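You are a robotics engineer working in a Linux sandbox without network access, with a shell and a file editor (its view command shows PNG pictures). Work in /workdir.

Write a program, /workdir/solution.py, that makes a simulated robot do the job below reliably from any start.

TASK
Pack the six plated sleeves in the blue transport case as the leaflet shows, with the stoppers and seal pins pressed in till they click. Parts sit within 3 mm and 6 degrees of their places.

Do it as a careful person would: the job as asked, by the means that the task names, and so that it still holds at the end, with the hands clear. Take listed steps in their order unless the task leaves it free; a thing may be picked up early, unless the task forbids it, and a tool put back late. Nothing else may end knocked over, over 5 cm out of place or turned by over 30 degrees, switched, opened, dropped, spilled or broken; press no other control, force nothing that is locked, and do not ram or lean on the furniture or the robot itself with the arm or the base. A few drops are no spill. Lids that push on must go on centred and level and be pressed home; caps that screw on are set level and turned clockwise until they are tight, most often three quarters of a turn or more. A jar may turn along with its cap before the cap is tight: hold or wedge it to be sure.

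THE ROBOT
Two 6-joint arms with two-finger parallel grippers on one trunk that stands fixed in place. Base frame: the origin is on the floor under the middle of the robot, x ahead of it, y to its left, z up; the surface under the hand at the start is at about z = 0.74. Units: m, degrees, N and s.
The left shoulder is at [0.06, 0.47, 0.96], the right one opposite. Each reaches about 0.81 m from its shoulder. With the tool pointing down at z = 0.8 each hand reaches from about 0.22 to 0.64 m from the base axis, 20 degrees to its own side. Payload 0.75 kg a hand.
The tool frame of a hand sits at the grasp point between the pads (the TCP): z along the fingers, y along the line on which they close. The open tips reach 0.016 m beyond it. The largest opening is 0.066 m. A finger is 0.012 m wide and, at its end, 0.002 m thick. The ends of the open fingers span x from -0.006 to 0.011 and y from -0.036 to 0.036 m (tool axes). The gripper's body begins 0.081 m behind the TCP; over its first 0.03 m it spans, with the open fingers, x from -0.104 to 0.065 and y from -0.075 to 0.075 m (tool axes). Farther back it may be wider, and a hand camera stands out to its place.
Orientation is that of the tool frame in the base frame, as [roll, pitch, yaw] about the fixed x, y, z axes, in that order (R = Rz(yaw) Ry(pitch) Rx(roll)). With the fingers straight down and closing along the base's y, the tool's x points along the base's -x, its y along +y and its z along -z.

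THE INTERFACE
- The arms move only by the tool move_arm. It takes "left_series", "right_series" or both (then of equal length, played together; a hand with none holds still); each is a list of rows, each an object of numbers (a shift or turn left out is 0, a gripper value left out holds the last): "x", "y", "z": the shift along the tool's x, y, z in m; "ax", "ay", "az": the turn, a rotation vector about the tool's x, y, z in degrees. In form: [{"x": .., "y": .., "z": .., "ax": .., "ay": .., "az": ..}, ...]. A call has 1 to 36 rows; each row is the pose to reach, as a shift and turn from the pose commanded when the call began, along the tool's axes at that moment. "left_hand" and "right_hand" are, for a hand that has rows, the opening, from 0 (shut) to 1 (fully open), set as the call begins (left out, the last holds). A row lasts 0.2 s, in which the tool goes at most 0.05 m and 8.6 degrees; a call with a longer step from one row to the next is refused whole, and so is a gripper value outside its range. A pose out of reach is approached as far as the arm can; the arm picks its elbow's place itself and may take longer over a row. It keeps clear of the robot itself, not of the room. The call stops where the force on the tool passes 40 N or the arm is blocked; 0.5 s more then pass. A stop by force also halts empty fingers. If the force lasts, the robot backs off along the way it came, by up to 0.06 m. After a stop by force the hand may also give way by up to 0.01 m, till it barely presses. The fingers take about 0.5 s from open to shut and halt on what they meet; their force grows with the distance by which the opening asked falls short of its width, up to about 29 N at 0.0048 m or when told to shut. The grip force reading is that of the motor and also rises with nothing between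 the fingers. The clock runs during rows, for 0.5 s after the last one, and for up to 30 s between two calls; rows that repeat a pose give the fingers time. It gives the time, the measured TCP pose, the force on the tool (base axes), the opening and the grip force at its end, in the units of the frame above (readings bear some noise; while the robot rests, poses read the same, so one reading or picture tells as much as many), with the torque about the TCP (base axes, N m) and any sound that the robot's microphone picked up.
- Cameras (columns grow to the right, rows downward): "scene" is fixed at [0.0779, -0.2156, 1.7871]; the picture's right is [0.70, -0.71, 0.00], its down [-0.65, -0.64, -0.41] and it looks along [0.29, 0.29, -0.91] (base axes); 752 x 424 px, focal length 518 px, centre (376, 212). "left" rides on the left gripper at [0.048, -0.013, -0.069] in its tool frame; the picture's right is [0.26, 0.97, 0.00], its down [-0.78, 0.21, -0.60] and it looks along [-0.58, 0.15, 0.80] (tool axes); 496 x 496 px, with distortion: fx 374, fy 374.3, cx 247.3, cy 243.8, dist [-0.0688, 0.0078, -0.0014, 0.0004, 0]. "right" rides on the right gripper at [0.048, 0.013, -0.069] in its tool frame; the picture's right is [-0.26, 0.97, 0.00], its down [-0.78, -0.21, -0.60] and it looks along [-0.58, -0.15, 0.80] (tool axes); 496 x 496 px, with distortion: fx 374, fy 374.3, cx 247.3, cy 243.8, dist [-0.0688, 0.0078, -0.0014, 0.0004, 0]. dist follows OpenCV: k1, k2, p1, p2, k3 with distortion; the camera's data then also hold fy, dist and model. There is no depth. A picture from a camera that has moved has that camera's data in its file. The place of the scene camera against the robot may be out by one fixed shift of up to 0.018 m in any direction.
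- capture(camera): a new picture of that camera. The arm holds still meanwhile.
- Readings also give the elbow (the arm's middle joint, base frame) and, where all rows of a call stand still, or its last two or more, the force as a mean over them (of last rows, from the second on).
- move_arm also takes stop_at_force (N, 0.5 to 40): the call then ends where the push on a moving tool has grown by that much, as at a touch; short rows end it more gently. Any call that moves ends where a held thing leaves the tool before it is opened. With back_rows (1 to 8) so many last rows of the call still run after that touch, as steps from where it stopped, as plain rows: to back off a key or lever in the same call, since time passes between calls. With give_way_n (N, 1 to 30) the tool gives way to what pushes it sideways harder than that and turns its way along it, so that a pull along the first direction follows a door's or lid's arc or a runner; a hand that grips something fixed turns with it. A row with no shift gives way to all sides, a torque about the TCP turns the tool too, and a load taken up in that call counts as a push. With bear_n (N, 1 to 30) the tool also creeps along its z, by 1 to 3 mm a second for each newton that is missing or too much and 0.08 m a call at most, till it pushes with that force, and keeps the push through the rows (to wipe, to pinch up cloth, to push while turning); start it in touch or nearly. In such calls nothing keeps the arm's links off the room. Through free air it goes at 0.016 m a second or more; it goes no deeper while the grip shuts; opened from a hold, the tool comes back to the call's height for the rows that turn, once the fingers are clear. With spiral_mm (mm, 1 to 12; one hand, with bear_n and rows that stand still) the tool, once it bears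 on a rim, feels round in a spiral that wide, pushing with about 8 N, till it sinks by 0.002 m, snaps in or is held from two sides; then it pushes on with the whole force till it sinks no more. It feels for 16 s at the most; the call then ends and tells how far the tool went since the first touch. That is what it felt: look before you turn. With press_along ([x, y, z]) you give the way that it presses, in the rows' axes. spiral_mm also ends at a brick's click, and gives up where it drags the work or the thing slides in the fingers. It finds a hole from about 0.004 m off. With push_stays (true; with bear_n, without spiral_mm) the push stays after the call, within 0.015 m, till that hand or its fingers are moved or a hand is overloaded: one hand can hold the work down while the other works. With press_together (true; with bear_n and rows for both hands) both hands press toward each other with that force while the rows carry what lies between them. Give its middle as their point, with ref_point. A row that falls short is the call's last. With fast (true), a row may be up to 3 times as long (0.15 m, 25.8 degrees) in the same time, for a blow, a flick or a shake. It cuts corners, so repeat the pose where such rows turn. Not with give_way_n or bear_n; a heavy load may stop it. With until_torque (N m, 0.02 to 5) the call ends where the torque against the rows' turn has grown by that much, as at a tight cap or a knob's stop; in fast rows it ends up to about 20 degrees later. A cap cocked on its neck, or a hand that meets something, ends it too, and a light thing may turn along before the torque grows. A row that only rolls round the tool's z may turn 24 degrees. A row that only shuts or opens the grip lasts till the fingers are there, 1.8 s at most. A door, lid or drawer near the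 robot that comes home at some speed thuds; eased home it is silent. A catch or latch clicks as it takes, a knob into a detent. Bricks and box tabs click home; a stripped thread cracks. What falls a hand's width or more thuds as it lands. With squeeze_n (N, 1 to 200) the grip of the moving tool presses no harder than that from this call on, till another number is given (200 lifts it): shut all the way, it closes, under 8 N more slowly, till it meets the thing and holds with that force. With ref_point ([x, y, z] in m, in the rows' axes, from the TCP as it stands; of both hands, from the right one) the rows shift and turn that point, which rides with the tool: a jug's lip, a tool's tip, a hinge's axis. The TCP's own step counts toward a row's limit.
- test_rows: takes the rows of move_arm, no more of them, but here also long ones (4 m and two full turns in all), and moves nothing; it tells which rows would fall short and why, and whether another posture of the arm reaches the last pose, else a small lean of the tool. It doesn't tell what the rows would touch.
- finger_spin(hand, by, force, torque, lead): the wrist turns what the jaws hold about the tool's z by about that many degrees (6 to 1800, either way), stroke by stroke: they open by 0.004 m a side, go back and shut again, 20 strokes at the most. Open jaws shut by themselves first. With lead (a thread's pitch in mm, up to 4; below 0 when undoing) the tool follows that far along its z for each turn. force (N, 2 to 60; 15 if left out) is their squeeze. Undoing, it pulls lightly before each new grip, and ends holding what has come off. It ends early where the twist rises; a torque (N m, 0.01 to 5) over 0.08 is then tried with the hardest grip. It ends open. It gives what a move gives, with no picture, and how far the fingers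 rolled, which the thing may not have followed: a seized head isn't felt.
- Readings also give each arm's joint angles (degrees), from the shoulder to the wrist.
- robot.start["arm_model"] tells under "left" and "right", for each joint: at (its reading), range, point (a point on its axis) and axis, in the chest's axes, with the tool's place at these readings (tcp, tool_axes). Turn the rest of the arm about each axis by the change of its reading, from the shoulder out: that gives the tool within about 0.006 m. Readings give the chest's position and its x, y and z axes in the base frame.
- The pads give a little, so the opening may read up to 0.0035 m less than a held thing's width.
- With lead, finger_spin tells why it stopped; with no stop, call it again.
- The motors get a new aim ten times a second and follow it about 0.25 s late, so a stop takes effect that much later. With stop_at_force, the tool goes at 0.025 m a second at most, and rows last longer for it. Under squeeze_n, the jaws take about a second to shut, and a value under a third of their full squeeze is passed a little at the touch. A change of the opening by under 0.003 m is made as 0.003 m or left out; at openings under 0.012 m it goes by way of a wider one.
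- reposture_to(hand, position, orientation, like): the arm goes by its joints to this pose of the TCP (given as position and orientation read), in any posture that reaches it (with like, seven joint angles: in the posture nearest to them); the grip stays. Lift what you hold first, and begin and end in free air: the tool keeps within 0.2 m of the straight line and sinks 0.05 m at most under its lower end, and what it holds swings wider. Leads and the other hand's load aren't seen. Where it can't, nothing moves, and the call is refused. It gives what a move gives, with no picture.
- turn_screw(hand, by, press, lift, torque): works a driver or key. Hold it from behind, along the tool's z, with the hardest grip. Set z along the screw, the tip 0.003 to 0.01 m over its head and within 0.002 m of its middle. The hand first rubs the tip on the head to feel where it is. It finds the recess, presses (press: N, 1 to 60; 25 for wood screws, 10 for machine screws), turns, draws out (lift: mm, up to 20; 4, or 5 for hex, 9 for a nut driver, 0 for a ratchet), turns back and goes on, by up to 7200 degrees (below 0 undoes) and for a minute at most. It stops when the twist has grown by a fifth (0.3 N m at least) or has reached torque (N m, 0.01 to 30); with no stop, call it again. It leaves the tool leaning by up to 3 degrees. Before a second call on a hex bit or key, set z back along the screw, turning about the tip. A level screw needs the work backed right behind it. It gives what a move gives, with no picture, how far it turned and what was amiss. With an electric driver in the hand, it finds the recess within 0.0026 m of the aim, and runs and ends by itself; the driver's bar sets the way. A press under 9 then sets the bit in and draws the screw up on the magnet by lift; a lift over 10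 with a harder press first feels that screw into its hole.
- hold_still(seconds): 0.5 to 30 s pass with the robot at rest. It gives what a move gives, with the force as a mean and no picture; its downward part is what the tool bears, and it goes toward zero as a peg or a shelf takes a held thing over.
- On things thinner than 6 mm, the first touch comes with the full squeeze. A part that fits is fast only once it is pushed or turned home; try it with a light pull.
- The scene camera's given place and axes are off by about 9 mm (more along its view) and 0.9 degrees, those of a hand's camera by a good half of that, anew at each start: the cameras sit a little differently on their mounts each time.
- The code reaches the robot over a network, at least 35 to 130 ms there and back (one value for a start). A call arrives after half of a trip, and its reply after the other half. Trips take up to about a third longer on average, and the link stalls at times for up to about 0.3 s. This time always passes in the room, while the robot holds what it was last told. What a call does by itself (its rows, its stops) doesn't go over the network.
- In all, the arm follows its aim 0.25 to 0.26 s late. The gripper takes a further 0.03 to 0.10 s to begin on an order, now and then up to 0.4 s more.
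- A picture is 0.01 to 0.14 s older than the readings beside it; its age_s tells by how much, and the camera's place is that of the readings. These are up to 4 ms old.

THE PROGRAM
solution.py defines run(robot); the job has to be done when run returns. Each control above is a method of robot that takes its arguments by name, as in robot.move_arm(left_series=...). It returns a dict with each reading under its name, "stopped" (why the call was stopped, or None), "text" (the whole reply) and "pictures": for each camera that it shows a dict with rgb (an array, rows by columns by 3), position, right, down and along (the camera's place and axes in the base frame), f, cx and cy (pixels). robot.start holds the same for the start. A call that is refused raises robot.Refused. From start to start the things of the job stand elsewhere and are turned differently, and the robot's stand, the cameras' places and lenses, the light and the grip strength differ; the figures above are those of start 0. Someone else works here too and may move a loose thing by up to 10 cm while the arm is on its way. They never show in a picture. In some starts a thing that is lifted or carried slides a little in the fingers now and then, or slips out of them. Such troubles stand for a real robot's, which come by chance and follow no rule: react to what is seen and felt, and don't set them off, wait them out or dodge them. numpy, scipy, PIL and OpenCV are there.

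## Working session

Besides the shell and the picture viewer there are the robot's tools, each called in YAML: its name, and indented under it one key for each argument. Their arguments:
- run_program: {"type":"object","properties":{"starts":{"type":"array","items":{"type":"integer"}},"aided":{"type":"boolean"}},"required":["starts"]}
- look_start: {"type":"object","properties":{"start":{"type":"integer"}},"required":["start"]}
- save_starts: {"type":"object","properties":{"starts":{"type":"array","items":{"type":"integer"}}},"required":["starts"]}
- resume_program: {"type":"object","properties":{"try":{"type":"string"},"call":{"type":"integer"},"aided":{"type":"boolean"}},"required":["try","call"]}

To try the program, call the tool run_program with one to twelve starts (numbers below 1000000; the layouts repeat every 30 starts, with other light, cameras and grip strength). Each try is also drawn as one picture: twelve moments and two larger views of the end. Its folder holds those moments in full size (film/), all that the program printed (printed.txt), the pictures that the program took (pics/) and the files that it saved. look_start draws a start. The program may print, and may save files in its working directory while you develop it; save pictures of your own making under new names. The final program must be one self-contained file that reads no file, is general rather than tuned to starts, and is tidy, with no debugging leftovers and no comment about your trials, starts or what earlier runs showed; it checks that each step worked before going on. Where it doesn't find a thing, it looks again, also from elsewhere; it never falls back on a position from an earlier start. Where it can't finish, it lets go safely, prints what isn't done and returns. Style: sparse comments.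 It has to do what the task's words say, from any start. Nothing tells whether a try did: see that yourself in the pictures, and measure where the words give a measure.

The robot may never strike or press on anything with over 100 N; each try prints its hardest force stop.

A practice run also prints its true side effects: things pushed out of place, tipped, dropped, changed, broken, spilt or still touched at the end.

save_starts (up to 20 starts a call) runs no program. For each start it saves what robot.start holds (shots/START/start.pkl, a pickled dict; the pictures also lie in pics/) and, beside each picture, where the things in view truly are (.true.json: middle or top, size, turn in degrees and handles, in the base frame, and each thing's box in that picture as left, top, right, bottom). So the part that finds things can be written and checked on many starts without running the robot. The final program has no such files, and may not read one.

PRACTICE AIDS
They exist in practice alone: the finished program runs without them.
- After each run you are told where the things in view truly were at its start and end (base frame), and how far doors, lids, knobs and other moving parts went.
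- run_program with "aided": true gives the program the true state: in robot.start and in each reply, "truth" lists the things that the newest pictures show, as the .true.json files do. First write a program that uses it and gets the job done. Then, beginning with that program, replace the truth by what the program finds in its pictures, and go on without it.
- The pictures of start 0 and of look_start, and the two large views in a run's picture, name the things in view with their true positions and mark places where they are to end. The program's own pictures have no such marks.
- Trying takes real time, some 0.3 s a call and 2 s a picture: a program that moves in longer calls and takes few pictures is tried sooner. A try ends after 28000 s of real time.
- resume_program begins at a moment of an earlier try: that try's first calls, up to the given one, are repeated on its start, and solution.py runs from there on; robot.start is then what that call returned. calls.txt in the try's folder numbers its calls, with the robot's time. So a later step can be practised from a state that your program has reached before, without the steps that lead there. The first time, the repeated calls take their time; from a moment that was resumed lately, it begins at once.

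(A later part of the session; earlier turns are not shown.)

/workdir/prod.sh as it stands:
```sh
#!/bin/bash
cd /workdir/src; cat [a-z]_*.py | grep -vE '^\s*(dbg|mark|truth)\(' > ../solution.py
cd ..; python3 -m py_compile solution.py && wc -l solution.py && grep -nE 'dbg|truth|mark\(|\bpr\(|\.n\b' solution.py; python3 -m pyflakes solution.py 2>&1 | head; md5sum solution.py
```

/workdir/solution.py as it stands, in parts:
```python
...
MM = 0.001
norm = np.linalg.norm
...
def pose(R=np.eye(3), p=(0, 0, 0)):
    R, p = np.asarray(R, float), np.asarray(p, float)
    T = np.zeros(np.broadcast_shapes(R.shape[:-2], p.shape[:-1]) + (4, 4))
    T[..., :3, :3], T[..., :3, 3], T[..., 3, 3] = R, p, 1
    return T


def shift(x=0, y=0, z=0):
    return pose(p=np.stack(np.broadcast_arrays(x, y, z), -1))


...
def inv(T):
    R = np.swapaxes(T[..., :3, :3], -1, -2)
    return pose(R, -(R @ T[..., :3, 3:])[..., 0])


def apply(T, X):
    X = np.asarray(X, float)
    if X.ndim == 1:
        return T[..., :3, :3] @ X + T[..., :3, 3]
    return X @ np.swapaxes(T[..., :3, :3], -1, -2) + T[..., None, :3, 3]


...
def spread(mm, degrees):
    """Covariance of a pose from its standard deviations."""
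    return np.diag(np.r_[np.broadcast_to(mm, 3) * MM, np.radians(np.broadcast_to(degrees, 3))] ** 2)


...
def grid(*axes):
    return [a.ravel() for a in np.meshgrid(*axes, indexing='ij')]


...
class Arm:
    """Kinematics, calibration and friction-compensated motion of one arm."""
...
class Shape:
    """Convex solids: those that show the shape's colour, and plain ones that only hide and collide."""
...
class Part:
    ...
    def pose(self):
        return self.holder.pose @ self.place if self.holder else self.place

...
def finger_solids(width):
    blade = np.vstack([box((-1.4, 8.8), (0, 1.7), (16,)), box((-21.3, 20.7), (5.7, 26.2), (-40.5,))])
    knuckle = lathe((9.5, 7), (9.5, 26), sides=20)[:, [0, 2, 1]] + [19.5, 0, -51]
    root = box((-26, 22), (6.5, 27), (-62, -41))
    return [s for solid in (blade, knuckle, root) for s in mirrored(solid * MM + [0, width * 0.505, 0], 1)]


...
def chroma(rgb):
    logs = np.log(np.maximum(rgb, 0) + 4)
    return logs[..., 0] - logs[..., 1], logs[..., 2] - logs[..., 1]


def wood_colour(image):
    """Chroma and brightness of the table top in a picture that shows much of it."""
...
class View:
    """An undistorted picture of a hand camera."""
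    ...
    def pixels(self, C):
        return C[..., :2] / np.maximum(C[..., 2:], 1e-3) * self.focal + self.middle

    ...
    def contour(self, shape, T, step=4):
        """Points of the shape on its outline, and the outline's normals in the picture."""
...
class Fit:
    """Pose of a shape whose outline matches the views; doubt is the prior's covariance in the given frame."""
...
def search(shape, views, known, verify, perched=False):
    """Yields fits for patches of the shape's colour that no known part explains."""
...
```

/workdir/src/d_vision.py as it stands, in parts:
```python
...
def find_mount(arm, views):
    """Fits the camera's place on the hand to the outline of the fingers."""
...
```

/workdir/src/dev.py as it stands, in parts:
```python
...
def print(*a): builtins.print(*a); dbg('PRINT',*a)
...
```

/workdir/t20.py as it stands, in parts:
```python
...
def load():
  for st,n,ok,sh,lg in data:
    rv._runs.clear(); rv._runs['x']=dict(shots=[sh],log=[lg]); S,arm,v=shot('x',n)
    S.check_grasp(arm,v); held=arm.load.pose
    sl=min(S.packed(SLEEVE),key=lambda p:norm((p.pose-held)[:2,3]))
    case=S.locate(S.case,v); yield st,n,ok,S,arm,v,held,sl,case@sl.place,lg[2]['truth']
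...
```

run_program:
  starts: [138,139,140,141,142,162,163,166]
  aided: false

```text
start 138: the program ran to its end; ended at 1666 s after 864 calls; force stops 0; side effects: none; picture: runs/046_start138/film.png
truly, at the start (base frame, m): transport case middle [0.471, 0.046, 0.76], turned -89.0 degrees; long divider middle [0.616, 0.322, 0.765], turned -82.0 degrees; short divider middle [0.546, 0.312, 0.765], turned -82.0 degrees; short divider middle [0.581, 0.317, 0.765], turned -82.0 degrees; plated sleeve middle [0.372, 0.159, 0.769], turned 162.0 degrees; plated sleeve middle [0.475, 0.268, 0.769], turned -104.0 degrees; plated sleeve middle [0.361, 0.235, 0.769], turned 40.0 degrees; plated sleeve middle [0.77, 0.259, 0.769], turned 4.0 degrees; plated sleeve middle [0.353, 0.299, 0.769], turned 170.0 degrees; plated sleeve middle [0.478, 0.204, 0.769], turned 22.0 degrees; clear hood middle [0.586, -0.257, 0.784], turned -84.0 degrees; green stopper middle [0.408, -0.231, 0.753], turned -92.0 degrees; green stopper middle [0.624, 0.092, 0.753], turned -90.0 degrees; green stopper middle [0.32, -0.098, 0.753], turned 103.0 degrees; green stopper middle [0.414, -0.176, 0.753], turned 172.0 degrees; green stopper middle [0.298, 0.075, 0.753], turned 160.0 degrees
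truly, at the end (base frame, m): transport case middle [0.474, 0.043, 0.76], turned -89.0 degrees; long divider middle [0.474, 0.043, 0.761], turned -89.0 degrees; short divider middle [0.474, 0.066, 0.761], turned 1.0 degrees; short divider middle [0.474, 0.021, 0.761], turned 1.0 degrees; plated sleeve middle [0.452, 0.044, 0.773], turned 161.0 degrees; plated sleeve middle [0.495, 0.089, 0.773], turned -110.0 degrees; plated sleeve middle [0.453, -0.003, 0.773], turned 68.0 degrees; plated sleeve middle [0.496, 0.044, 0.773], turned -62.0 degrees; plated sleeve middle [0.497, -0.001, 0.773], turned -107.0 degrees; plated sleeve middle [0.45, 0.088, 0.773], turned 9.0 degrees; clear hood middle [0.474, 0.043, 0.804], turned -89.0 degrees; green stopper middle [0.497, -0.001, 0.805], turned 19.0 degrees; green stopper middle [0.495, 0.089, 0.805], turned -68.0 degrees; green stopper middle [0.452, 0.044, 0.805], turned 137.0 degrees; green stopper middle [0.453, -0.003, 0.805], turned -133.0 degrees; green stopper middle [0.45, 0.088, 0.805], turned 138.0 degrees
Recovering: lost sight of the stopper.
The case is packed and sealed.

start 139: the program ran to its end; ended at 1654 s after 864 calls; force stops 0; side effects: none; picture: runs/046_start139/film.png
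truly, at the start (base frame, m): transport case middle [0.503, -0.025, 0.76], turned -93.0 degrees; long divider middle [0.614, 0.238, 0.765], turned -94.0 degrees; short divider middle [0.544, 0.243, 0.765], turned -94.0 degrees; short divider middle [0.579, 0.241, 0.765], turned -94.0 degrees; plated sleeve middle [0.357, 0.223, 0.769], turned -28.0 degrees; plated sleeve middle [0.465, 0.142, 0.769], turned -158.0 degrees; plated sleeve middle [0.373, 0.14, 0.769], turned 51.0 degrees; plated sleeve middle [0.456, 0.222, 0.769], turned 95.0 degrees; plated sleeve middle [0.598, 0.093, 0.769], turned -83.0 degrees; plated sleeve middle [0.689, 0.263, 0.769], turned 129.0 degrees; clear hood middle [0.48, -0.298, 0.784], turned 68.0 degrees; green stopper middle [0.599, -0.105, 0.753], turned -22.0 degrees; green stopper middle [0.357, -0.115, 0.753], turned 46.0 degrees; green stopper middle [0.351, -0.172, 0.753], turned 11.0 degrees; green stopper middle [0.406, 0.054, 0.753], turned 70.0 degrees; green stopper middle [0.618, -0.006, 0.753], turned -43.0 degrees
truly, at the end (base frame, m): transport case middle [0.469, -0.004, 0.76], turned -107.0 degrees; long divider middle [0.469, -0.004, 0.761], turned -107.0 degrees; short divider middle [0.475, 0.018, 0.761], turned -16.0 degrees; short divider middle [0.463, -0.025, 0.761], turned -17.0 degrees; plated sleeve middle [0.46, 0.045, 0.773], turned -166.0 degrees; plated sleeve middle [0.503, 0.031, 0.773], turned 89.0 degrees; plated sleeve middle [0.447, 0.003, 0.773], turned 86.0 degrees; plated sleeve middle [0.434, -0.042, 0.773], turned -131.0 degrees; plated sleeve middle [0.478, -0.054, 0.773], turned 108.0 degrees; clear hood middle [0.469, -0.004, 0.804], turned 73.0 degrees; green stopper middle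 [0.491, -0.01, 0.805], turned -15.0 degrees; green stopper middle [0.434, -0.042, 0.805], turned 35.0 degrees; green stopper middle [0.478, -0.054, 0.805], turned -31.0 degrees; green stopper middle [0.46, 0.045, 0.805], turned 50.0 degrees; green stopper middle [0.503, 0.031, 0.805], turned -31.0 degrees; green stopper middle [0.447, 0.003, 0.805], turned -54.0 degrees
Recovering: the short divider does not slide in.
The case is packed and sealed.

start 140: the program ran to its end; ended at 1798 s after 948 calls; force stops 0; side effects: none; picture: runs/046_start140/film.png
truly, at the start (base frame, m): transport case middle [0.522, 0.009, 0.76], turned -86.0 degrees; long divider middle [0.636, 0.292, 0.765], turned -70.0 degrees; short divider middle [0.57, 0.268, 0.765], turned -70.0 degrees; short divider middle [0.603, 0.28, 0.765], turned -70.0 degrees; plated sleeve middle [0.461, 0.351, 0.769], turned 50.0 degrees; plated sleeve middle [0.622, 0.119, 0.769], turned 9.0 degrees; plated sleeve middle [0.372, 0.303, 0.769], turned 126.0 degrees; plated sleeve middle [0.287, 0.165, 0.769], turned -44.0 degrees; plated sleeve middle [0.474, 0.484, 0.769], turned 135.0 degrees; plated sleeve middle [0.405, 0.187, 0.769], turned -26.0 degrees; clear hood middle [0.575, -0.323, 0.784], turned 7.0 degrees; green stopper middle [0.552, -0.203, 0.753], turned 127.0 degrees; green stopper middle [0.417, -0.201, 0.753], turned 138.0 degrees; green stopper middle [0.296, -0.187, 0.753], turned 70.0 degrees; green stopper middle [0.299, -0.103, 0.753], turned 60.0 degrees; green stopper middle [0.417, -0.118, 0.753], turned 115.0 degrees
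truly, at the end (base frame, m): transport case middle [0.481, 0.093, 0.76], turned -93.0 degrees; long divider middle [0.481, 0.093, 0.761], turned -92.0 degrees; short divider middle [0.482, 0.116, 0.761], turned -2.0 degrees; short divider middle [0.48, 0.07, 0.761], turned -3.0 degrees; plated sleeve middle [0.458, 0.094, 0.773], turned 11.0 degrees; plated sleeve middle [0.503, 0.093, 0.773], turned 33.0 degrees; plated sleeve middle [0.461, 0.138, 0.773], turned 116.0 degrees; plated sleeve middle [0.502, 0.047, 0.773], turned 27.0 degrees; plated sleeve middle [0.456, 0.05, 0.773], turned 104.0 degrees; plated sleeve middle [0.506, 0.137, 0.773], turned -23.0 degrees; clear hood middle [0.481, 0.093, 0.804], turned 88.0 degrees; green stopper middle [0.456, 0.05, 0.805], turned -168.0 degrees; green stopper middle [0.458, 0.094, 0.805], turned -92.0 degrees; green stopper middle [0.506, 0.137, 0.805], turned 154.0 degrees; green stopper middle [0.503, 0.093, 0.805], turned 105.0 degrees; green stopper middle [0.502, 0.047, 0.805], turned 148.0 degrees
Recovering: the short divider does not slide in.
Recovering: lost sight of the stopper.
The case is packed and sealed.

start 141: the program ran to its end; ended at 1774 s after 885 calls; force stops 0; side effects: none; picture: runs/046_start141/film.png
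truly, at the start (base frame, m): transport case middle [0.5, 0.03, 0.76], turned -90.0 degrees; long divider middle [0.572, 0.342, 0.765], turned -69.0 degrees; short divider middle [0.507, 0.317, 0.765], turned -69.0 degrees; short divider middle [0.539, 0.33, 0.765], turned -69.0 degrees; plated sleeve middle [0.367, 0.17, 0.769], turned 88.0 degrees; plated sleeve middle [0.426, 0.273, 0.769], turned 53.0 degrees; plated sleeve middle [0.461, 0.2, 0.769], turned 50.0 degrees; plated sleeve middle [0.312, -0.08, 0.769], turned 41.0 degrees; plated sleeve middle [0.407, 0.059, 0.769], turned -130.0 degrees; plated sleeve middle [0.749, 0.323, 0.769], turned -73.0 degrees; clear hood middle [0.653, -0.302, 0.784], turned 151.0 degrees; green stopper middle [0.404, -0.056, 0.753], turned 172.0 degrees; green stopper middle [0.607, -0.062, 0.753], turned 177.0 degrees; green stopper middle [0.392, -0.127, 0.753], turned -51.0 degrees; green stopper middle [0.307, 0.22, 0.753], turned 57.0 degrees; green stopper middle [0.65, -0.131, 0.753], turned -128.0 degrees
truly, at the end (base frame, m): transport case middle [0.507, 0.028, 0.76], turned -89.0 degrees; long divider middle [0.507, 0.028, 0.761], turned -89.0 degrees; short divider middle [0.508, 0.005, 0.761], turned 1.0 degrees; short divider middle [0.507, 0.051, 0.761], turned 1.0 degrees; plated sleeve middle [0.486, -0.016, 0.773], turned -19.0 degrees; plated sleeve middle [0.529, 0.03, 0.773], turned -1.0 degrees; plated sleeve middle [0.485, 0.028, 0.773], turned 23.0 degrees; plated sleeve middle [0.529, 0.073, 0.773], turned 87.0 degrees; plated sleeve middle [0.484, 0.072, 0.773], turned -121.0 degrees; plated sleeve middle [0.53, -0.018, 0.773], turned -150.0 degrees; clear hood middle [0.508, 0.028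, 0.804], turned -89.0 degrees; green stopper middle [0.529, 0.073, 0.805], turned -177.0 degrees; green stopper middle [0.485, 0.028, 0.805], turned -168.0 degrees; green stopper middle [0.53, -0.018, 0.805], turned -138.0 degrees; green stopper middle [0.484, 0.072, 0.805], turned 5.0 degrees; green stopper middle [0.529, 0.03, 0.805], turned -89.0 degrees
Recovering: lost sight of the sleeve.
The case is packed and sealed.

start 142: the program ran to its end; ended at 39 s after 16 calls; force stops 0; side effects: none; picture: runs/046_start142/film.png
truly, at the start (base frame, m): transport case middle [0.514, 0.075, 0.76], turned -4.0 degrees; long divider middle [0.601, 0.378, 0.765], turned -68.0 degrees; short divider middle [0.536, 0.351, 0.765], turned -68.0 degrees; short divider middle [0.568, 0.364, 0.765], turned -68.0 degrees; plated sleeve middle [0.616, 0.204, 0.769], turned 65.0 degrees; plated sleeve middle [0.302, 0.398, 0.769], turned 122.0 degrees; plated sleeve middle [0.305, 0.329, 0.769], turned 51.0 degrees; plated sleeve middle [0.451, 0.315, 0.769], turned -94.0 degrees; plated sleeve middle [0.414, 0.251, 0.769], turned -112.0 degrees; plated sleeve middle [0.51, 0.206, 0.769], turned -48.0 degrees; clear hood middle [0.528, -0.199, 0.784], turned -90.0 degrees; green stopper middle [0.436, -0.237, 0.753], turned -37.0 degrees; green stopper middle [0.285, 0.024, 0.753], turned -63.0 degrees; green stopper middle [0.345, -0.158, 0.753], turned -114.0 degrees; green stopper middle [0.31, -0.106, 0.753], turned 7.0 degrees; green stopper middle [0.403, 0.187, 0.753], turned -173.0 degrees
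truly, at the end (base frame, m): transport case middle [0.514, 0.075, 0.76], turned -4.0 degrees; long divider middle [0.601, 0.378, 0.765], turned -68.0 degrees; short divider middle [0.536, 0.351, 0.765], turned -68.0 degrees; short divider middle [0.568, 0.364, 0.765], turned -68.0 degrees; plated sleeve middle [0.616, 0.204, 0.769], turned 65.0 degrees; plated sleeve middle [0.302, 0.398, 0.769], turned 122.0 degrees; plated sleeve middle [0.305, 0.329, 0.769], turned 51.0 degrees; plated sleeve middle [0.451, 0.315, 0.769], turned -94.0 degrees; plated sleeve middle [0.414, 0.251, 0.769], turned -112.0 degrees; plated sleeve middle [0.51, 0.206, 0.769], turned -48.0 degrees; clear hood middle [0.528, -0.199, 0.784], turned -90.0 degrees; green stopper middle [0.436, -0.237, 0.753], turned -37.0 degrees; green stopper middle [0.285, 0.024, 0.753], turned -63.0 degrees; green stopper middle [0.345, -0.158, 0.753], turned -114.0 degrees; green stopper middle [0.31, -0.106, 0.753], turned 7.0 degrees; green stopper middle [0.403, 0.187, 0.753], turned -173.0 degrees
Giving up: the left camera shows no table or no fingers.
Not done: 1 x long divider, 2 x short divider, 6 x sleeve, 6 x stopper, 1 x hood, 2 x seal pin.

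start 162: the program ran to its end; ended at 1907 s after 955 calls; force stops 0; side effects: none; picture: runs/046_start162/film.png
truly, at the start (base frame, m): transport case middle [0.5, 0.13, 0.76], turned -90.0 degrees; long divider middle [0.583, 0.408, 0.765], turned -97.0 degrees; short divider middle [0.513, 0.417, 0.765], turned -97.0 degrees; short divider middle [0.548, 0.412, 0.765], turned -97.0 degrees; plated sleeve middle [0.356, 0.306, 0.769], turned -178.0 degrees; plated sleeve middle [0.742, 0.372, 0.769], turned -179.0 degrees; plated sleeve middle [0.352, 0.231, 0.769], turned 66.0 degrees; plated sleeve middle [0.343, 0.553, 0.769], turned -149.0 degrees; plated sleeve middle [0.411, -0.055, 0.769], turned 77.0 degrees; plated sleeve middle [0.585, 0.255, 0.769], turned 97.0 degrees; clear hood middle [0.554, -0.141, 0.784], turned -101.0 degrees; green stopper middle [0.616, 0.107, 0.753], turned -81.0 degrees; green stopper middle [0.431, -0.153, 0.753], turned -167.0 degrees; green stopper middle [0.334, -0.089, 0.753], turned 109.0 degrees; green stopper middle [0.301, 0.053, 0.753], turned -79.0 degrees; green stopper middle [0.367, -0.174, 0.753], turned -52.0 degrees
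truly, at the end (base frame, m): transport case middle [0.466, 0.141, 0.76], turned -59.0 degrees; long divider middle [0.466, 0.141, 0.761], turned 122.0 degrees; plated sleeve middle [0.446, 0.13, 0.773], turned 167.0 degrees; plated sleeve middle [0.462, 0.191, 0.773], turned 96.0 degrees; plated sleeve middle [0.423, 0.169, 0.773], turned 156.0 degrees; plated sleeve middle [0.51, 0.116, 0.773], turned 141.0 degrees; plated sleeve middle [0.47, 0.091, 0.773], turned 80.0 degrees; clear hood middle [0.466, 0.141, 0.804], turned -58.0 degrees; green stopper middle [0.484, 0.153, 0.805], turned -77.0 degrees; green stopper middle [0.47, 0.091, 0.805], turned -59.0 degrees; green stopper middle [0.51, 0.116, 0.805], turned 136.0 degrees; green stopper middle [0.423, 0.169, 0.805], turned -76.0 degrees; green stopper middle [0.462, 0.191, 0.805], turned -3.0 degrees; green stopper middle [0.446, 0.13, 0.805], turned 54.0 degrees; seal pin middle [0.517, 0.059, 0.766], turned -142.0 degrees; seal pin middle [0.415, 0.224, 0.765], turned 56.0 degrees
Recovering: the sleeve slipped from the hand.
The case is packed and sealed.

start 163: the program ran to its end; ended at 1837 s after 926 calls; force stops 0; side effects: none; picture: runs/046_start163/film.png
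truly, at the start (base frame, m): transport case middle [0.531, 0.008, 0.76], turned -169.0 degrees; long divider middle [0.586, 0.297, 0.765], turned -89.0 degrees; short divider middle [0.516, 0.296, 0.765], turned -89.0 degrees; short divider middle [0.551, 0.296, 0.765], turned -89.0 degrees; plated sleeve middle [0.318, 0.184, 0.769], turned 45.0 degrees; plated sleeve middle [0.29, 0.005, 0.769], turned 175.0 degrees; plated sleeve middle [0.679, 0.285, 0.769], turned 80.0 degrees; plated sleeve middle [0.369, -0.071, 0.769], turned 121.0 degrees; plated sleeve middle [0.437, 0.352, 0.769], turned -96.0 degrees; plated sleeve middle [0.442, 0.196, 0.769], turned 102.0 degrees; clear hood middle [0.534, -0.199, 0.784], turned -50.0 degrees; green stopper middle [0.302, -0.087, 0.753], turned 17.0 degrees; green stopper middle [0.314, -0.178, 0.753], turned -2.0 degrees; green stopper middle [0.576, -0.394, 0.753], turned -155.0 degrees; green stopper middle [0.266, -0.178, 0.753], turned -179.0 degrees; green stopper middle [0.415, -0.378, 0.753], turned 156.0 degrees
truly, at the end (base frame, m): transport case middle [0.426, 0.078, 0.76], turned 105.0 degrees; long divider middle [0.426, 0.078, 0.761], turned -75.0 degrees; short divider middle [0.421, 0.1, 0.761], turned 15.0 degrees; plated sleeve middle [0.436, 0.128, 0.773], turned 66.0 degrees; plated sleeve middle [0.404, 0.073, 0.773], turned -168.0 degrees; plated sleeve middle [0.459, 0.041, 0.773], turned 172.0 degrees; plated sleeve middle [0.415, 0.029, 0.773], turned -137.0 degrees; plated sleeve middle [0.393, 0.116, 0.773], turned 90.0 degrees; clear hood middle [0.427, 0.079, 0.804], turned 105.0 degrees; green stopper middle [0.459, 0.041, 0.805], turned 64.0 degrees; green stopper middle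 [0.404, 0.073, 0.805], turned -106.0 degrees; green stopper middle [0.415, 0.029, 0.805], turned -139.0 degrees; green stopper middle [0.448, 0.084, 0.805], turned 63.0 degrees; green stopper middle [0.393, 0.116, 0.805], turned 100.0 degrees; green stopper middle [0.436, 0.128, 0.805], turned -172.0 degrees; seal pin middle [0.451, -0.016, 0.766], turned -40.0 degrees
Recovering: lost sight of the stopper.
The case is packed and sealed.

start 166: the program ran to its end; ended at 2027 s after 973 calls; force stops 0; side effects: none; picture: runs/046_start166/film.png
truly, at the start (base frame, m): transport case middle [0.619, 0.07, 0.76], turned 94.0 degrees; long divider middle [0.648, 0.441, 0.765], turned -71.0 degrees; short divider middle [0.581, 0.418, 0.765], turned -71.0 degrees; short divider middle [0.615, 0.429, 0.765], turned -71.0 degrees; plated sleeve middle [0.484, -0.069, 0.769], turned -111.0 degrees; plated sleeve middle [0.432, 0.405, 0.769], turned 169.0 degrees; plated sleeve middle [0.493, 0.399, 0.769], turned 106.0 degrees; plated sleeve middle [0.359, 0.343, 0.769], turned -144.0 degrees; plated sleeve middle [0.461, 0.236, 0.769], turned -11.0 degrees; plated sleeve middle [0.479, 0.172, 0.769], turned -178.0 degrees; clear hood middle [0.67, -0.195, 0.784], turned -96.0 degrees; green stopper middle [0.463, -0.156, 0.753], turned -4.0 degrees; green stopper middle [0.348, 0.081, 0.753], turned -104.0 degrees; green stopper middle [0.46, 0.012, 0.753], turned 114.0 degrees; green stopper middle [0.55, 0.239, 0.753], turned 16.0 degrees; green stopper middle [0.366, -0.084, 0.753], turned 124.0 degrees
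truly, at the end (base frame, m): transport case middle [0.401, -0.085, 0.76], turned 75.0 degrees; long divider middle [0.401, -0.085, 0.761], turned -105.0 degrees; short divider middle [0.407, -0.063, 0.761], turned -15.0 degrees; short divider middle [0.395, -0.107, 0.761], turned -15.0 degrees; plated sleeve middle [0.421, -0.09, 0.773], turned -108.0 degrees; plated sleeve middle [0.411, -0.134, 0.773], turned -131.0 degrees; plated sleeve middle [0.434, -0.047, 0.773], turned 20.0 degrees; plated sleeve middle [0.367, -0.122, 0.773], turned -84.0 degrees; plated sleeve middle [0.381, -0.077, 0.773], turned -78.0 degrees; plated sleeve middle [0.391, -0.034, 0.773], turned 160.0 degrees; clear hood middle [0.402, -0.084, 0.804], turned -105.0 degrees; green stopper middle [0.367, -0.122, 0.805], turned 56.0 degrees; green stopper middle [0.434, -0.047, 0.805], turned -135.0 degrees; green stopper middle [0.391, -0.034, 0.805], turned 101.0 degrees; green stopper middle [0.381, -0.077, 0.805], turned -48.0 degrees; green stopper middle [0.411, -0.134, 0.805], turned 115.0 degrees
Recovering: the sleeve slipped from the hand.
Recovering: the sleeve slipped from the hand.
The case is packed and sealed.
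```

```bash
cd /workdir && cp solution.py old/prod_046.py && ls runs/046_start142/pics/*.png && python3 - <<'E'
import glob,cv2,numpy as np,os
fs=sorted(glob.glob('/workdir/runs/046_start142/pics/*_left.png'))
ims=[]
for f in fs:
    im=cv2.imread(f); cv2.putText(im,os.path.basename(f)[:-4],(4,16),0,.55,(255,255,255),2); ims.append(im)
cv2.imwrite('/workdir/v/a.png',np.vstack([np.hstack(ims[i:i+3]) for i in range(0,6,3)]))
E
python3 - <<'E'
import glob,cv2,numpy as np,os,sys
sys.path.insert(0,'/workdir')
import solution as s
for f in sorted(glob.glob('/workdir/runs/046_start142/pics/*_*t.png')):
    im=cv2.GaussianBlur(cv2.imread(f)[...,::-1].astype(np.float32),(0,0),.7)
    p=im[::3,::3].reshape(-1,3); p=p[p.max(1)>60]
    print(os.path.basename(f), s.wood_colour(im), len(p), np.median(np.array(s.chroma(p)).T,0), np.median(p,0))
E
```

```text
runs/046_start142/pics/000_left.png
runs/046_start142/pics/000_right.png
runs/046_start142/pics/000_scene.png
runs/046_start142/pics/008_left.png
runs/046_start142/pics/011_left.png
runs/046_start142/pics/013_left.png
runs/046_start142/pics/016_left.png
runs/046_start142/pics/018_left.png
000_left.png [  0.1857009   -0.31299973 157.76622   ] 22968 [ 0.17615223 -0.2937925 ] [196.71393 163.79524 121.13565]
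000_right.png [  0.20750046  -0.33575106 163.47327   ] 22806 [ 0.19735837 -0.31247568] [202.09866  164.9884   121.335464]
008_left.png [  0.18357277  -0.30721664 180.42407   ] 23214 [ 0.18124604 -0.3046286 ] [207.40196 173.65982 127.32651]
011_left.png [ 1.7412233e-01 -2.8788710e-01  1.9590474e+02] 19411 [ 0.17190981 -0.28486586] [229.25833 190.58833 139.20575]
013_left.png [ 1.7031384e-01 -2.8160810e-01  1.9023647e+02] 11918 [ 0.16590142 -0.27522063] [220.89136 183.94666 136.16534]
016_left.png [  0.1849997   -0.31413627 145.63199   ] 17753 [ 0.17947197 -0.30725002] [164.57205 136.52022  99.25713]
018_left.png [  0.18663788  -0.32129812 155.03552   ] 22682 [ 0.17323184 -0.29642987] [147.62195  120.56285   92.490715]
```

View /workdir/v/a.png

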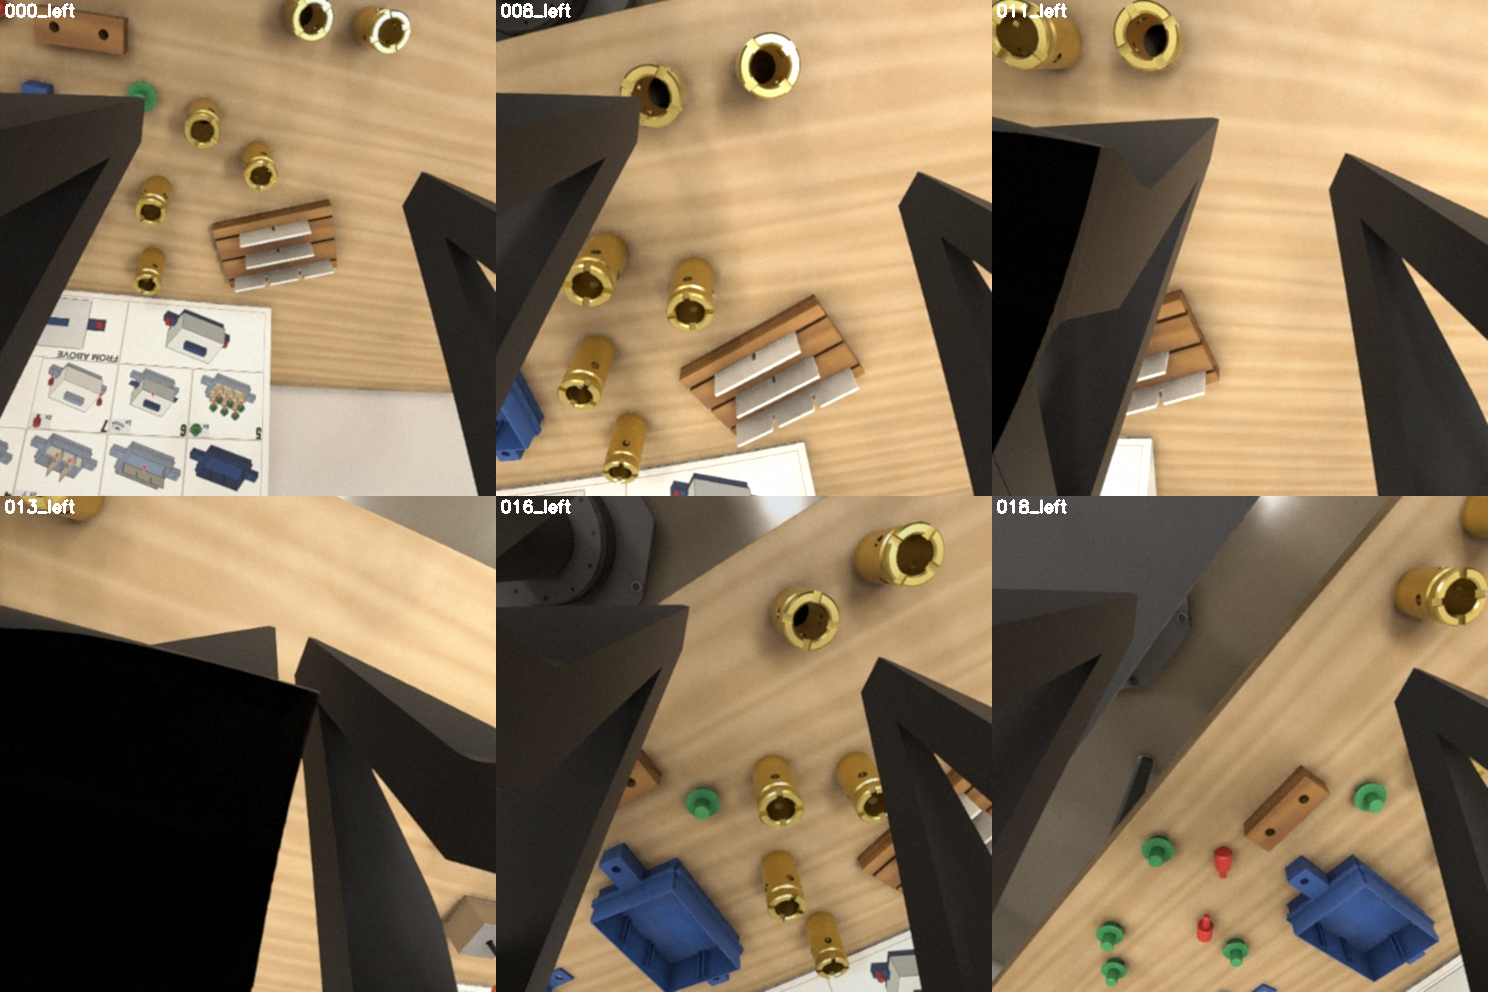

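save_starts:
  starts: [142]

```text
shots/142: start.pkl, pics/000_scene.true.json, pics/000_right.true.json, pics/000_left.true.json
```

```bash
cd /workdir && grep -n -A16 "^def find_mount" src/d_vision.py; grep -h "mount" runs/04[0-2]_*/out.txt runs/039_*/out.txt | head -20 | cut -c1-160; ls shots | tr '\n' ' '
```

```text
322:def find_mount(arm, views):
323-    """Fits the camera's place on the hand to the outline of the fingers."""
324-    doubt = spread((6, 6, 10), 0.5)
325-    for k, (view, width) in enumerate(views + views):
326-        fingers = Shape('fingers', 'black', [s / MM for s in finger_solids(width)[:4]])
327-        fit = Fit(fingers, view.pose @ inv(arm.mount), [view], [], view.pose, doubt,
328-                  (48, 24, 12, 6, 3) if k == 0 else (12, 6, 3), spread(0.15, 0.03))
329-        if fit.hits > 60:
330-            arm.mount, doubt = inv(fit.pose) @ view.pose, fit.doubt
331-    return doubt[0, 0] < MM ** 2
left off [-1.03  0.16  0.31  3.62  0.45  0.83] mount [ 54.26 -18.58 -77.16] [-31.12 -24.11  71.83] n 14
right off [ 0.05 -0.34 -0.37  0.15  1.61 -3.28] mount [ 41.    13.04 -62.43] [-26.51 -33.81 100.65] n 16
left off [ 1.08  0.    0.12 -1.96  0.21 -0.44] mount [ 54.13 -11.34 -78.94] [-31.78 -24.72  71.94] n 15
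right off [-0.06 -0.62 -0.18  1.32 -1.13 -0.39] mount [ 49.87  12.36 -67.29] [-26.11 -33.57 100.71] n 13
left off [ 0.11  0.09 -0.47 -1.64 -0.53 -3.75] mount [ 57.71 -18.99 -71.  ] [-31.21 -24.28  72.17] n 15
right off [-0.37 -0.03 -0.04 -0.29  1.2   2.01] mount [ 46.23  20.29 -74.44] [-25.8  -33.17 100.8 ] n 15
left off [-0.09  0.02 -0.43  2.61  2.27  0.33] mount [ 58.11 -13.73 -72.15] [-31.29 -24.1   72.37] n 15
right off [ 0.06  0.01 -0.3   1.25 -1.06 -2.18] mount [ 51.56  15.36 -66.08] [-25.99 -33.98 100.9 ] n 15
left off [-0.07 -0.06 -0.22 -0.64 -1.47  2.06] mount [ 47.42 -10.36 -56.4 ] [-31.4  -23.75  72.17] n 15
right off [-1.28 -0.41 -0.05  3.62  0.04  1.79] mount [ 56.03   9.74 -78.9 ] [-25.85 -33.56 101.68] n 14
left off [ 0.65  0.03  0.53 -0.86  0.36 -0.33] mount [ 52.82 -11.08 -63.29] [-31.39 -23.53  72.34] n 14
right off [ 0.08 -0.19 -0.31  1.   -0.38  0.8 ] mount [ 48.04   8.34 -62.6 ] [-25.61 -33.94 100.87] n 15
left off [ 0.97 -0.36  0.35 -2.97  0.79  0.37] mount [ 43.47 -10.   -65.63] [-31.92 -24.58  72.3 ] n 15
right off [ 0.08  0.13 -0.23  0.78 -0.07  1.22] mount [ 50.68  10.37 -70.38] [-25.52 -33.31 101.34] n 15
left off [-0.8  -0.05  0.    1.26 -1.63  2.35] mount [ 51.74 -13.53 -68.74] [-30.55 -24.02  71.99] n 15
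right off [-0.12  0.1  -0.4  -1.43  1.44  0.6 ] mount [ 42.69   9.62 -63.7 ] [-26.77 -34.33 100.55] n 16
left off [-0.69 -0.17 -0.5   1.73 -0.67 -1.54] mount [ 47.72  -3.89 -70.16] [-31.13 -23.67  72.12] n 16
right off [-0.48 -0.87  0.31  1.24 -0.35  3.21] mount [ 51.84  14.49 -77.76] [-25.74 -34.09 101.4 ] n 15
left off [-0.82  0.01 -0.14  3.01  1.29  1.02] mount [ 44.61 -13.35 -73.46] [-30.99 -23.72  71.64] n 15
right off [-0.22  0.15 -0.43  0.96  1.35 -2.8 ] mount [ 54.05  10.28 -76.2 ] [-25.5  -33.76 100.87] n 15
0 1 10 11 12 13 14 142 15 16 17 18 19 2 20 21 22 23 24 25 26 27 28 29 3 4 5 6 7 8 9 
```

```bash
cd /workdir && cat > t_mount.py <<'E'
import sys,json,pickle,glob,os,cv2,numpy as np,importlib
import solution as s
from solution import *
class R: start=pickle.load(open('shots/142/start.pkl','rb'))
d='runs/046_start142/pics/'
def pic(name):
    p=json.load(open(d+name+'.json')); p['rgb']=cv2.imread(d+name+'.png')[...,::-1].copy(); return p
arm=Arm(R,'left'); m0=arm.mount.copy(); print('given',(m0[:3,3]*1e3).round(1))
views=[(View(arm,pic(n+'_left'),True),w) for n,w in zip(('008','011','013','016','018'),(.0661,.03,.008,.045,.0661))]
doubt=spread((6,6,10),.5); ims=[]
for k,(view,width) in enumerate(views+views):
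    fingers=Shape('fingers','black',[x/MM for x in finger_solids(width)[:4]])
    w0=view.pose@inv(arm.mount)
    fit=Fit(fingers,w0,[view],[],view.pose,doubt,(48,24,12,6,3) if k==0 else (12,6,3),spread(.15,.03))
    print(k,fit.hits,fit.sought,((inv(fit.pose)@view.pose)[:3,3]*1e3).round(1),np.sqrt(np.diag(fit.doubt))[:3]*1e3)
    if k<3:
        im=view.image[...,::-1].clip(0,255).astype(np.uint8).copy()
        for w,c in ((w0,(0,0,255)),(fit.pose,(0,255,0))):
            X,N=view.contour(fingers,view.from_world@w)
            for p in view.pixels(apply(view.from_world@w,X)): cv2.circle(im,tuple(int(a) for a in p),1,c,-1)
        ims.append(im)
    if fit.hits>60: arm.mount,doubt=inv(fit.pose)@view.pose,fit.doubt
cv2.imwrite('v/a.png',np.hstack(ims))
E
python3 t_mount.py; grep -h "mount" runs/0[23]*/out.txt runs/04*/out.txt | python3 -c "
import sys,re,numpy as np
A={'left':set(),'right':set()}
for l in sys.stdin:
    m=re.search(r'^(left|right) off.*mount \[([^\]]*)\]',l)
    if m: A[m[1]].add(tuple(np.round(np.array(m[2].split(),float))))
for k,v in A.items():
    v=np.array(list(v)); print(k,len(v),v.mean(0),v.std(0),v.min(0),v.max(0))
"
```

```text
given [ 50.9 -13.1 -66.3]
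0 50 244 [ 51.3 -12.6 -73.2] [0.97578428 0.60416791 0.54711386]
1 56 300 [ 54.  -16.5 -70.8] [0.93950016 2.17114568 7.46100438]
2 2 307 [ 52.7 -12.4 -66. ] [4.79282465 3.8905924  9.76448197]
3 46 275 [ 51.4 -14.9 -68.7] [0.82700072 0.74344906 1.22405074]
4 3 213 [ 49.9 -12.3 -67. ] [2.57683179 1.45465619 8.94381987]
5 48 242 [ 50.5 -12.9 -69.3] [0.9657342  0.59183678 0.52387604]
6 56 300 [ 54.  -16.5 -70.8] [0.93950016 2.17114568 7.46100438]
7 2 307 [ 52.7 -12.4 -66. ] [4.79282465 3.8905924  9.76448197]
8 46 275 [ 51.4 -14.9 -68.7] [0.82700072 0.74344906 1.22405074]
9 3 213 [ 49.9 -12.3 -67. ] [2.57683179 1.45465619 8.94381987]
left 86 [ 48.95348837 -13.02325581 -70.63953488] [4.49523514 3.07645501 5.58634713] [ 37. -21. -81.] [ 60.  -4. -56.]
right 87 [ 49.08045977  12.13793103 -69.86206897] [4.72756259 3.23121419 4.90407387] [ 40.   4. -81.] [ 60.  20. -60.]
```

View /workdir/v/a.png

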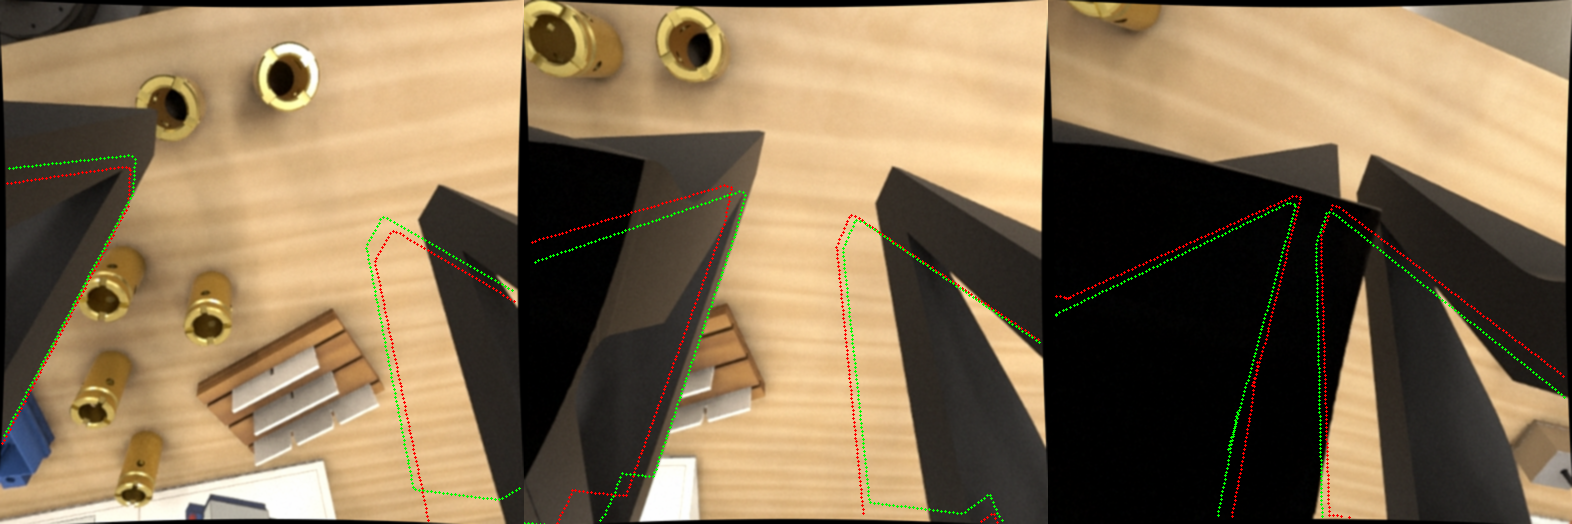

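```bash
cd /workdir && python3 - <<'E'
p='src/d_vision.py'; s=open(p).read()
old=s[s.index("def find_mount(arm, views):"):s.index("    return doubt[0, 0] < MM ** 2")]
new='''def find_mount(arm, views):
    """Fits the camera's place on the hand to the outline of the fingers, at first from a range of guesses."""
    doubt, guesses, reaches = spread((6, 6, 10), 0.5), shift(*grid(*[(0, -0.012, 0.012)] * 3)), (48, 24, 12, 6, 3)
    for view, width in views + views:
        fingers = Shape('fingers', 'black', [s / MM for s in finger_solids(width)[:4]])
        fit = max((Fit(fingers, view.pose @ inv(guess @ arm.mount), [view], [], view.pose, doubt, reaches, spread(0.15, 0.03))
                   for guess in guesses), key=lambda fit: fit.hits)
        if fit.hits > 60:
            arm.mount, doubt, guesses, reaches = inv(fit.pose) @ view.pose, fit.doubt, guesses[:1], (12, 6, 3)
'''
open(p,'w').write(s.replace(old,new))
E
./prod.sh >/dev/null; cp old/prod_046.py oldsol.py; cat > t_mount2.py <<'E'
import sys,json,pickle,glob,os,cv2,numpy as np,time
import solution as N, oldsol as O
from scipy.spatial.transform import Rotation
st=pickle.load(open('shots/142/start.pkl','rb'))
class R: start=st
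W=(.0661,.03,.008,.045,.0661)
def pic(f):
    p=json.load(open(f[:-4]+'.json')); p['rgb']=cv2.imread(f)[...,::-1].copy(); return p
def fit(M,side,pics,mount):
    arm=M.Arm(R,side); arm.mount=mount.copy(); views=[(M.View(arm,p,True),w) for p,w in zip(pics,W)]
    t=time.process_time(); ok=M.find_mount(arm,views); return ok,arm.mount,time.process_time()-t
fs=lambda d,side: sorted(glob.glob(d+'/pics/*_%s.png'%side),key=lambda f:int(os.path.basename(f).split('_')[0]))[1:6]
m0={s:N.Arm(R,s).mount for s in ('left','right')}
ok,m,t=fit(N,'left',[pic(f) for f in fs('runs/046_start142','left')],m0['left']); print('142',ok,(m[:3,3]*1e3).round(1),Rotation.from_matrix(m0['left'][:3,:3].T@m[:3,:3]).as_rotvec(degrees=True).round(2),t)
rng=np.random.default_rng(int(sys.argv[1])); bad=[0,0]; n=0; dd=[]
for d in sorted(glob.glob('runs/04[3-6]_start*'))[int(sys.argv[1])::2]:
    if d.endswith('142'): continue
    for side in ('left','right'):
        pics=[pic(f) for f in fs(d,side)]
        ok,ref,t=fit(N,side,pics,m0[side]); oko,refo,_=fit(O,side,pics,m0[side]); dd.append(np.linalg.norm((ref-refo)[:3,3])*1e3)
        for r in (.018,.026):
            v=rng.normal(size=3); start=m0[side].copy(); start[:3,3]=ref[:3,3]+v/np.linalg.norm(v)*r; n+=1
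            for i,M in enumerate((O,N)):
                ok,m,t=fit(M,side,pics,start); e=np.linalg.norm((m-ref)[:3,3])*1e3
                if not ok or e>1.5:
                    bad[i]+=1
                    if i: print(d,side,r,ok,round(e,1),((start-ref)[:3,3]*1e3).round())
print('tests',n,'bad old/new',bad,'new vs old mm',np.round(sorted(dd),2))
E
(timeout 550 python3 t_mount2.py 0 > /tmp/m0 2>&1 &  timeout 550 python3 t_mount2.py 1 > /tmp/m1 2>&1; wait); cat /tmp/m0 /tmp/m1
```

```text
142 True [ 37.  -17.5 -65.9] [-0.62 -0.35 -0.08] 0.773515205
runs/046_start140 right 0.026 True 6.7 [ -1.   2. -26.]
tests 60 bad old/new [52, 1] new vs old mm [0.   0.   0.   0.   0.   0.   0.   0.   0.   0.   0.   0.   0.01 0.01
 0.01 0.01 0.01 0.01 0.01 0.01 0.01 0.02 0.02 0.02 0.02 0.03 0.03 0.04
 0.09 0.11]
142 True [ 37.  -17.5 -65.9] [-0.62 -0.35 -0.08] 0.8237535549999999
runs/043_start116 left 0.026 True 7.6 [ 23.   2. -11.]
tests 64 bad old/new [47, 1] new vs old mm [0.   0.   0.   0.   0.   0.   0.   0.   0.   0.   0.   0.   0.   0.
 0.01 0.01 0.01 0.01 0.01 0.01 0.01 0.01 0.03 0.03 0.03 0.03 0.03 0.03
 0.03 0.03 0.07 9.26]
```

save_starts:
  starts: [200,201,202,203,204,205,206,207,208,209,210,211,212,213,214,215,216,217,218,219]

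```text
shots/200: start.pkl, pics/000_scene.true.json, pics/000_right.true.json, pics/000_left.true.json
shots/201: start.pkl, pics/000_scene.true.json, pics/000_right.true.json, pics/000_left.true.json
shots/202: start.pkl, pics/000_scene.true.json, pics/000_right.true.json, pics/000_left.true.json
shots/203: start.pkl, pics/000_scene.true.json, pics/000_right.true.json, pics/000_left.true.json
shots/204: start.pkl, pics/000_scene.true.json, pics/000_right.true.json, pics/000_left.true.json
shots/205: start.pkl, pics/000_scene.true.json, pics/000_right.true.json, pics/000_left.true.json
shots/206: start.pkl, pics/000_scene.true.json, pics/000_right.true.json, pics/000_left.true.json
shots/207: start.pkl, pics/000_scene.true.json, pics/000_right.true.json, pics/000_left.true.json
shots/208: start.pkl, pics/000_scene.true.json, pics/000_right.true.json, pics/000_left.true.json
shots/209: start.pkl, pics/000_scene.true.json, pics/000_right.true.json, pics/000_left.true.json
shots/210: start.pkl, pics/000_scene.true.json, pics/000_right.true.json, pics/000_left.true.json
shots/211: start.pkl, pics/000_scene.true.json, pics/000_right.true.json, pics/000_left.true.json
shots/212: start.pkl, pics/000_scene.true.json, pics/000_right.true.json, pics/000_left.true.json
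shots/213: start.pkl, pics/000_scene.true.json, pics/000_right.true.json, pics/000_left.true.json
shots/214: start.pkl, pics/000_scene.true.json, pics/000_right.true.json, pics/000_left.true.json
shots/215: start.pkl, pics/000_scene.true.json, pics/000_right.true.json, pics/000_left.true.json
shots/216: start.pkl, pics/000_scene.true.json, pics/000_right.true.json, pics/000_left.true.json
shots/217: start.pkl, pics/000_scene.true.json, pics/000_right.true.json, pics/000_left.true.json
shots/218: start.pkl, pics/000_scene.true.json, pics/000_right.true.json, pics/000_left.true.json
shots/219: start.pkl, pics/000_scene.true.json, pics/000_right.true.json, pics/000_left.true.json
```

save_starts:
  starts: [220,221,222,223,224,225,226,227,228,229,230,231,232,233,234,235,236,237,238,239]

```text
shots/220: start.pkl, pics/000_scene.true.json, pics/000_right.true.json, pics/000_left.true.json
shots/221: start.pkl, pics/000_scene.true.json, pics/000_right.true.json, pics/000_left.true.json
shots/222: start.pkl, pics/000_scene.true.json, pics/000_right.true.json, pics/000_left.true.json
shots/223: start.pkl, pics/000_scene.true.json, pics/000_right.true.json, pics/000_left.true.json
shots/224: start.pkl, pics/000_scene.true.json, pics/000_right.true.json, pics/000_left.true.json
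shots/225: start.pkl, pics/000_scene.true.json, pics/000_right.true.json, pics/000_left.true.json
shots/226: start.pkl, pics/000_scene.true.json, pics/000_right.true.json, pics/000_left.true.json
shots/227: start.pkl, pics/000_scene.true.json, pics/000_right.true.json, pics/000_left.true.json
shots/228: start.pkl, pics/000_scene.true.json, pics/000_right.true.json, pics/000_left.true.json
shots/229: start.pkl, pics/000_scene.true.json, pics/000_right.true.json, pics/000_left.true.json
shots/230: start.pkl, pics/000_scene.true.json, pics/000_right.true.json, pics/000_left.true.json
shots/231: start.pkl, pics/000_scene.true.json, pics/000_right.true.json, pics/000_left.true.json
shots/232: start.pkl, pics/000_scene.true.json, pics/000_right.true.json, pics/000_left.true.json
shots/233: start.pkl, pics/000_scene.true.json, pics/000_right.true.json, pics/000_left.true.json
shots/234: start.pkl, pics/000_scene.true.json, pics/000_right.true.json, pics/000_left.true.json
shots/235: start.pkl, pics/000_scene.true.json, pics/000_right.true.json, pics/000_left.true.json
shots/236: start.pkl, pics/000_scene.true.json, pics/000_right.true.json, pics/000_left.true.json
shots/237: start.pkl, pics/000_scene.true.json, pics/000_right.true.json, pics/000_left.true.json
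shots/238: start.pkl, pics/000_scene.true.json, pics/000_right.true.json, pics/000_left.true.json
shots/239: start.pkl, pics/000_scene.true.json, pics/000_right.true.json, pics/000_left.true.json
```

save_starts:
  starts: [240,241,242,243,244,245,246,247,248,249,250,251,252,253,254,255,256,257,258,259]

```text
shots/240: start.pkl, pics/000_scene.true.json, pics/000_right.true.json, pics/000_left.true.json
shots/241: start.pkl, pics/000_scene.true.json, pics/000_right.true.json, pics/000_left.true.json
shots/242: start.pkl, pics/000_scene.true.json, pics/000_right.true.json, pics/000_left.true.json
shots/243: start.pkl, pics/000_scene.true.json, pics/000_right.true.json, pics/000_left.true.json
shots/244: start.pkl, pics/000_scene.true.json, pics/000_right.true.json, pics/000_left.true.json
shots/245: start.pkl, pics/000_scene.true.json, pics/000_right.true.json, pics/000_left.true.json
shots/246: start.pkl, pics/000_scene.true.json, pics/000_right.true.json, pics/000_left.true.json
shots/247: start.pkl, pics/000_scene.true.json, pics/000_right.true.json, pics/000_left.true.json
shots/248: start.pkl, pics/000_scene.true.json, pics/000_right.true.json, pics/000_left.true.json
shots/249: start.pkl, pics/000_scene.true.json, pics/000_right.true.json, pics/000_left.true.json
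shots/250: start.pkl, pics/000_scene.true.json, pics/000_right.true.json, pics/000_left.true.json
shots/251: start.pkl, pics/000_scene.true.json, pics/000_right.true.json, pics/000_left.true.json
shots/252: start.pkl, pics/000_scene.true.json, pics/000_right.true.json, pics/000_left.true.json
shots/253: start.pkl, pics/000_scene.true.json, pics/000_right.true.json, pics/000_left.true.json
shots/254: start.pkl, pics/000_scene.true.json, pics/000_right.true.json, pics/000_left.true.json
shots/255: start.pkl, pics/000_scene.true.json, pics/000_right.true.json, pics/000_left.true.json
shots/256: start.pkl, pics/000_scene.true.json, pics/000_right.true.json, pics/000_left.true.json
shots/257: start.pkl, pics/000_scene.true.json, pics/000_right.true.json, pics/000_left.true.json
shots/258: start.pkl, pics/000_scene.true.json, pics/000_right.true.json, pics/000_left.true.json
shots/259: start.pkl, pics/000_scene.true.json, pics/000_right.true.json, pics/000_left.true.json
```

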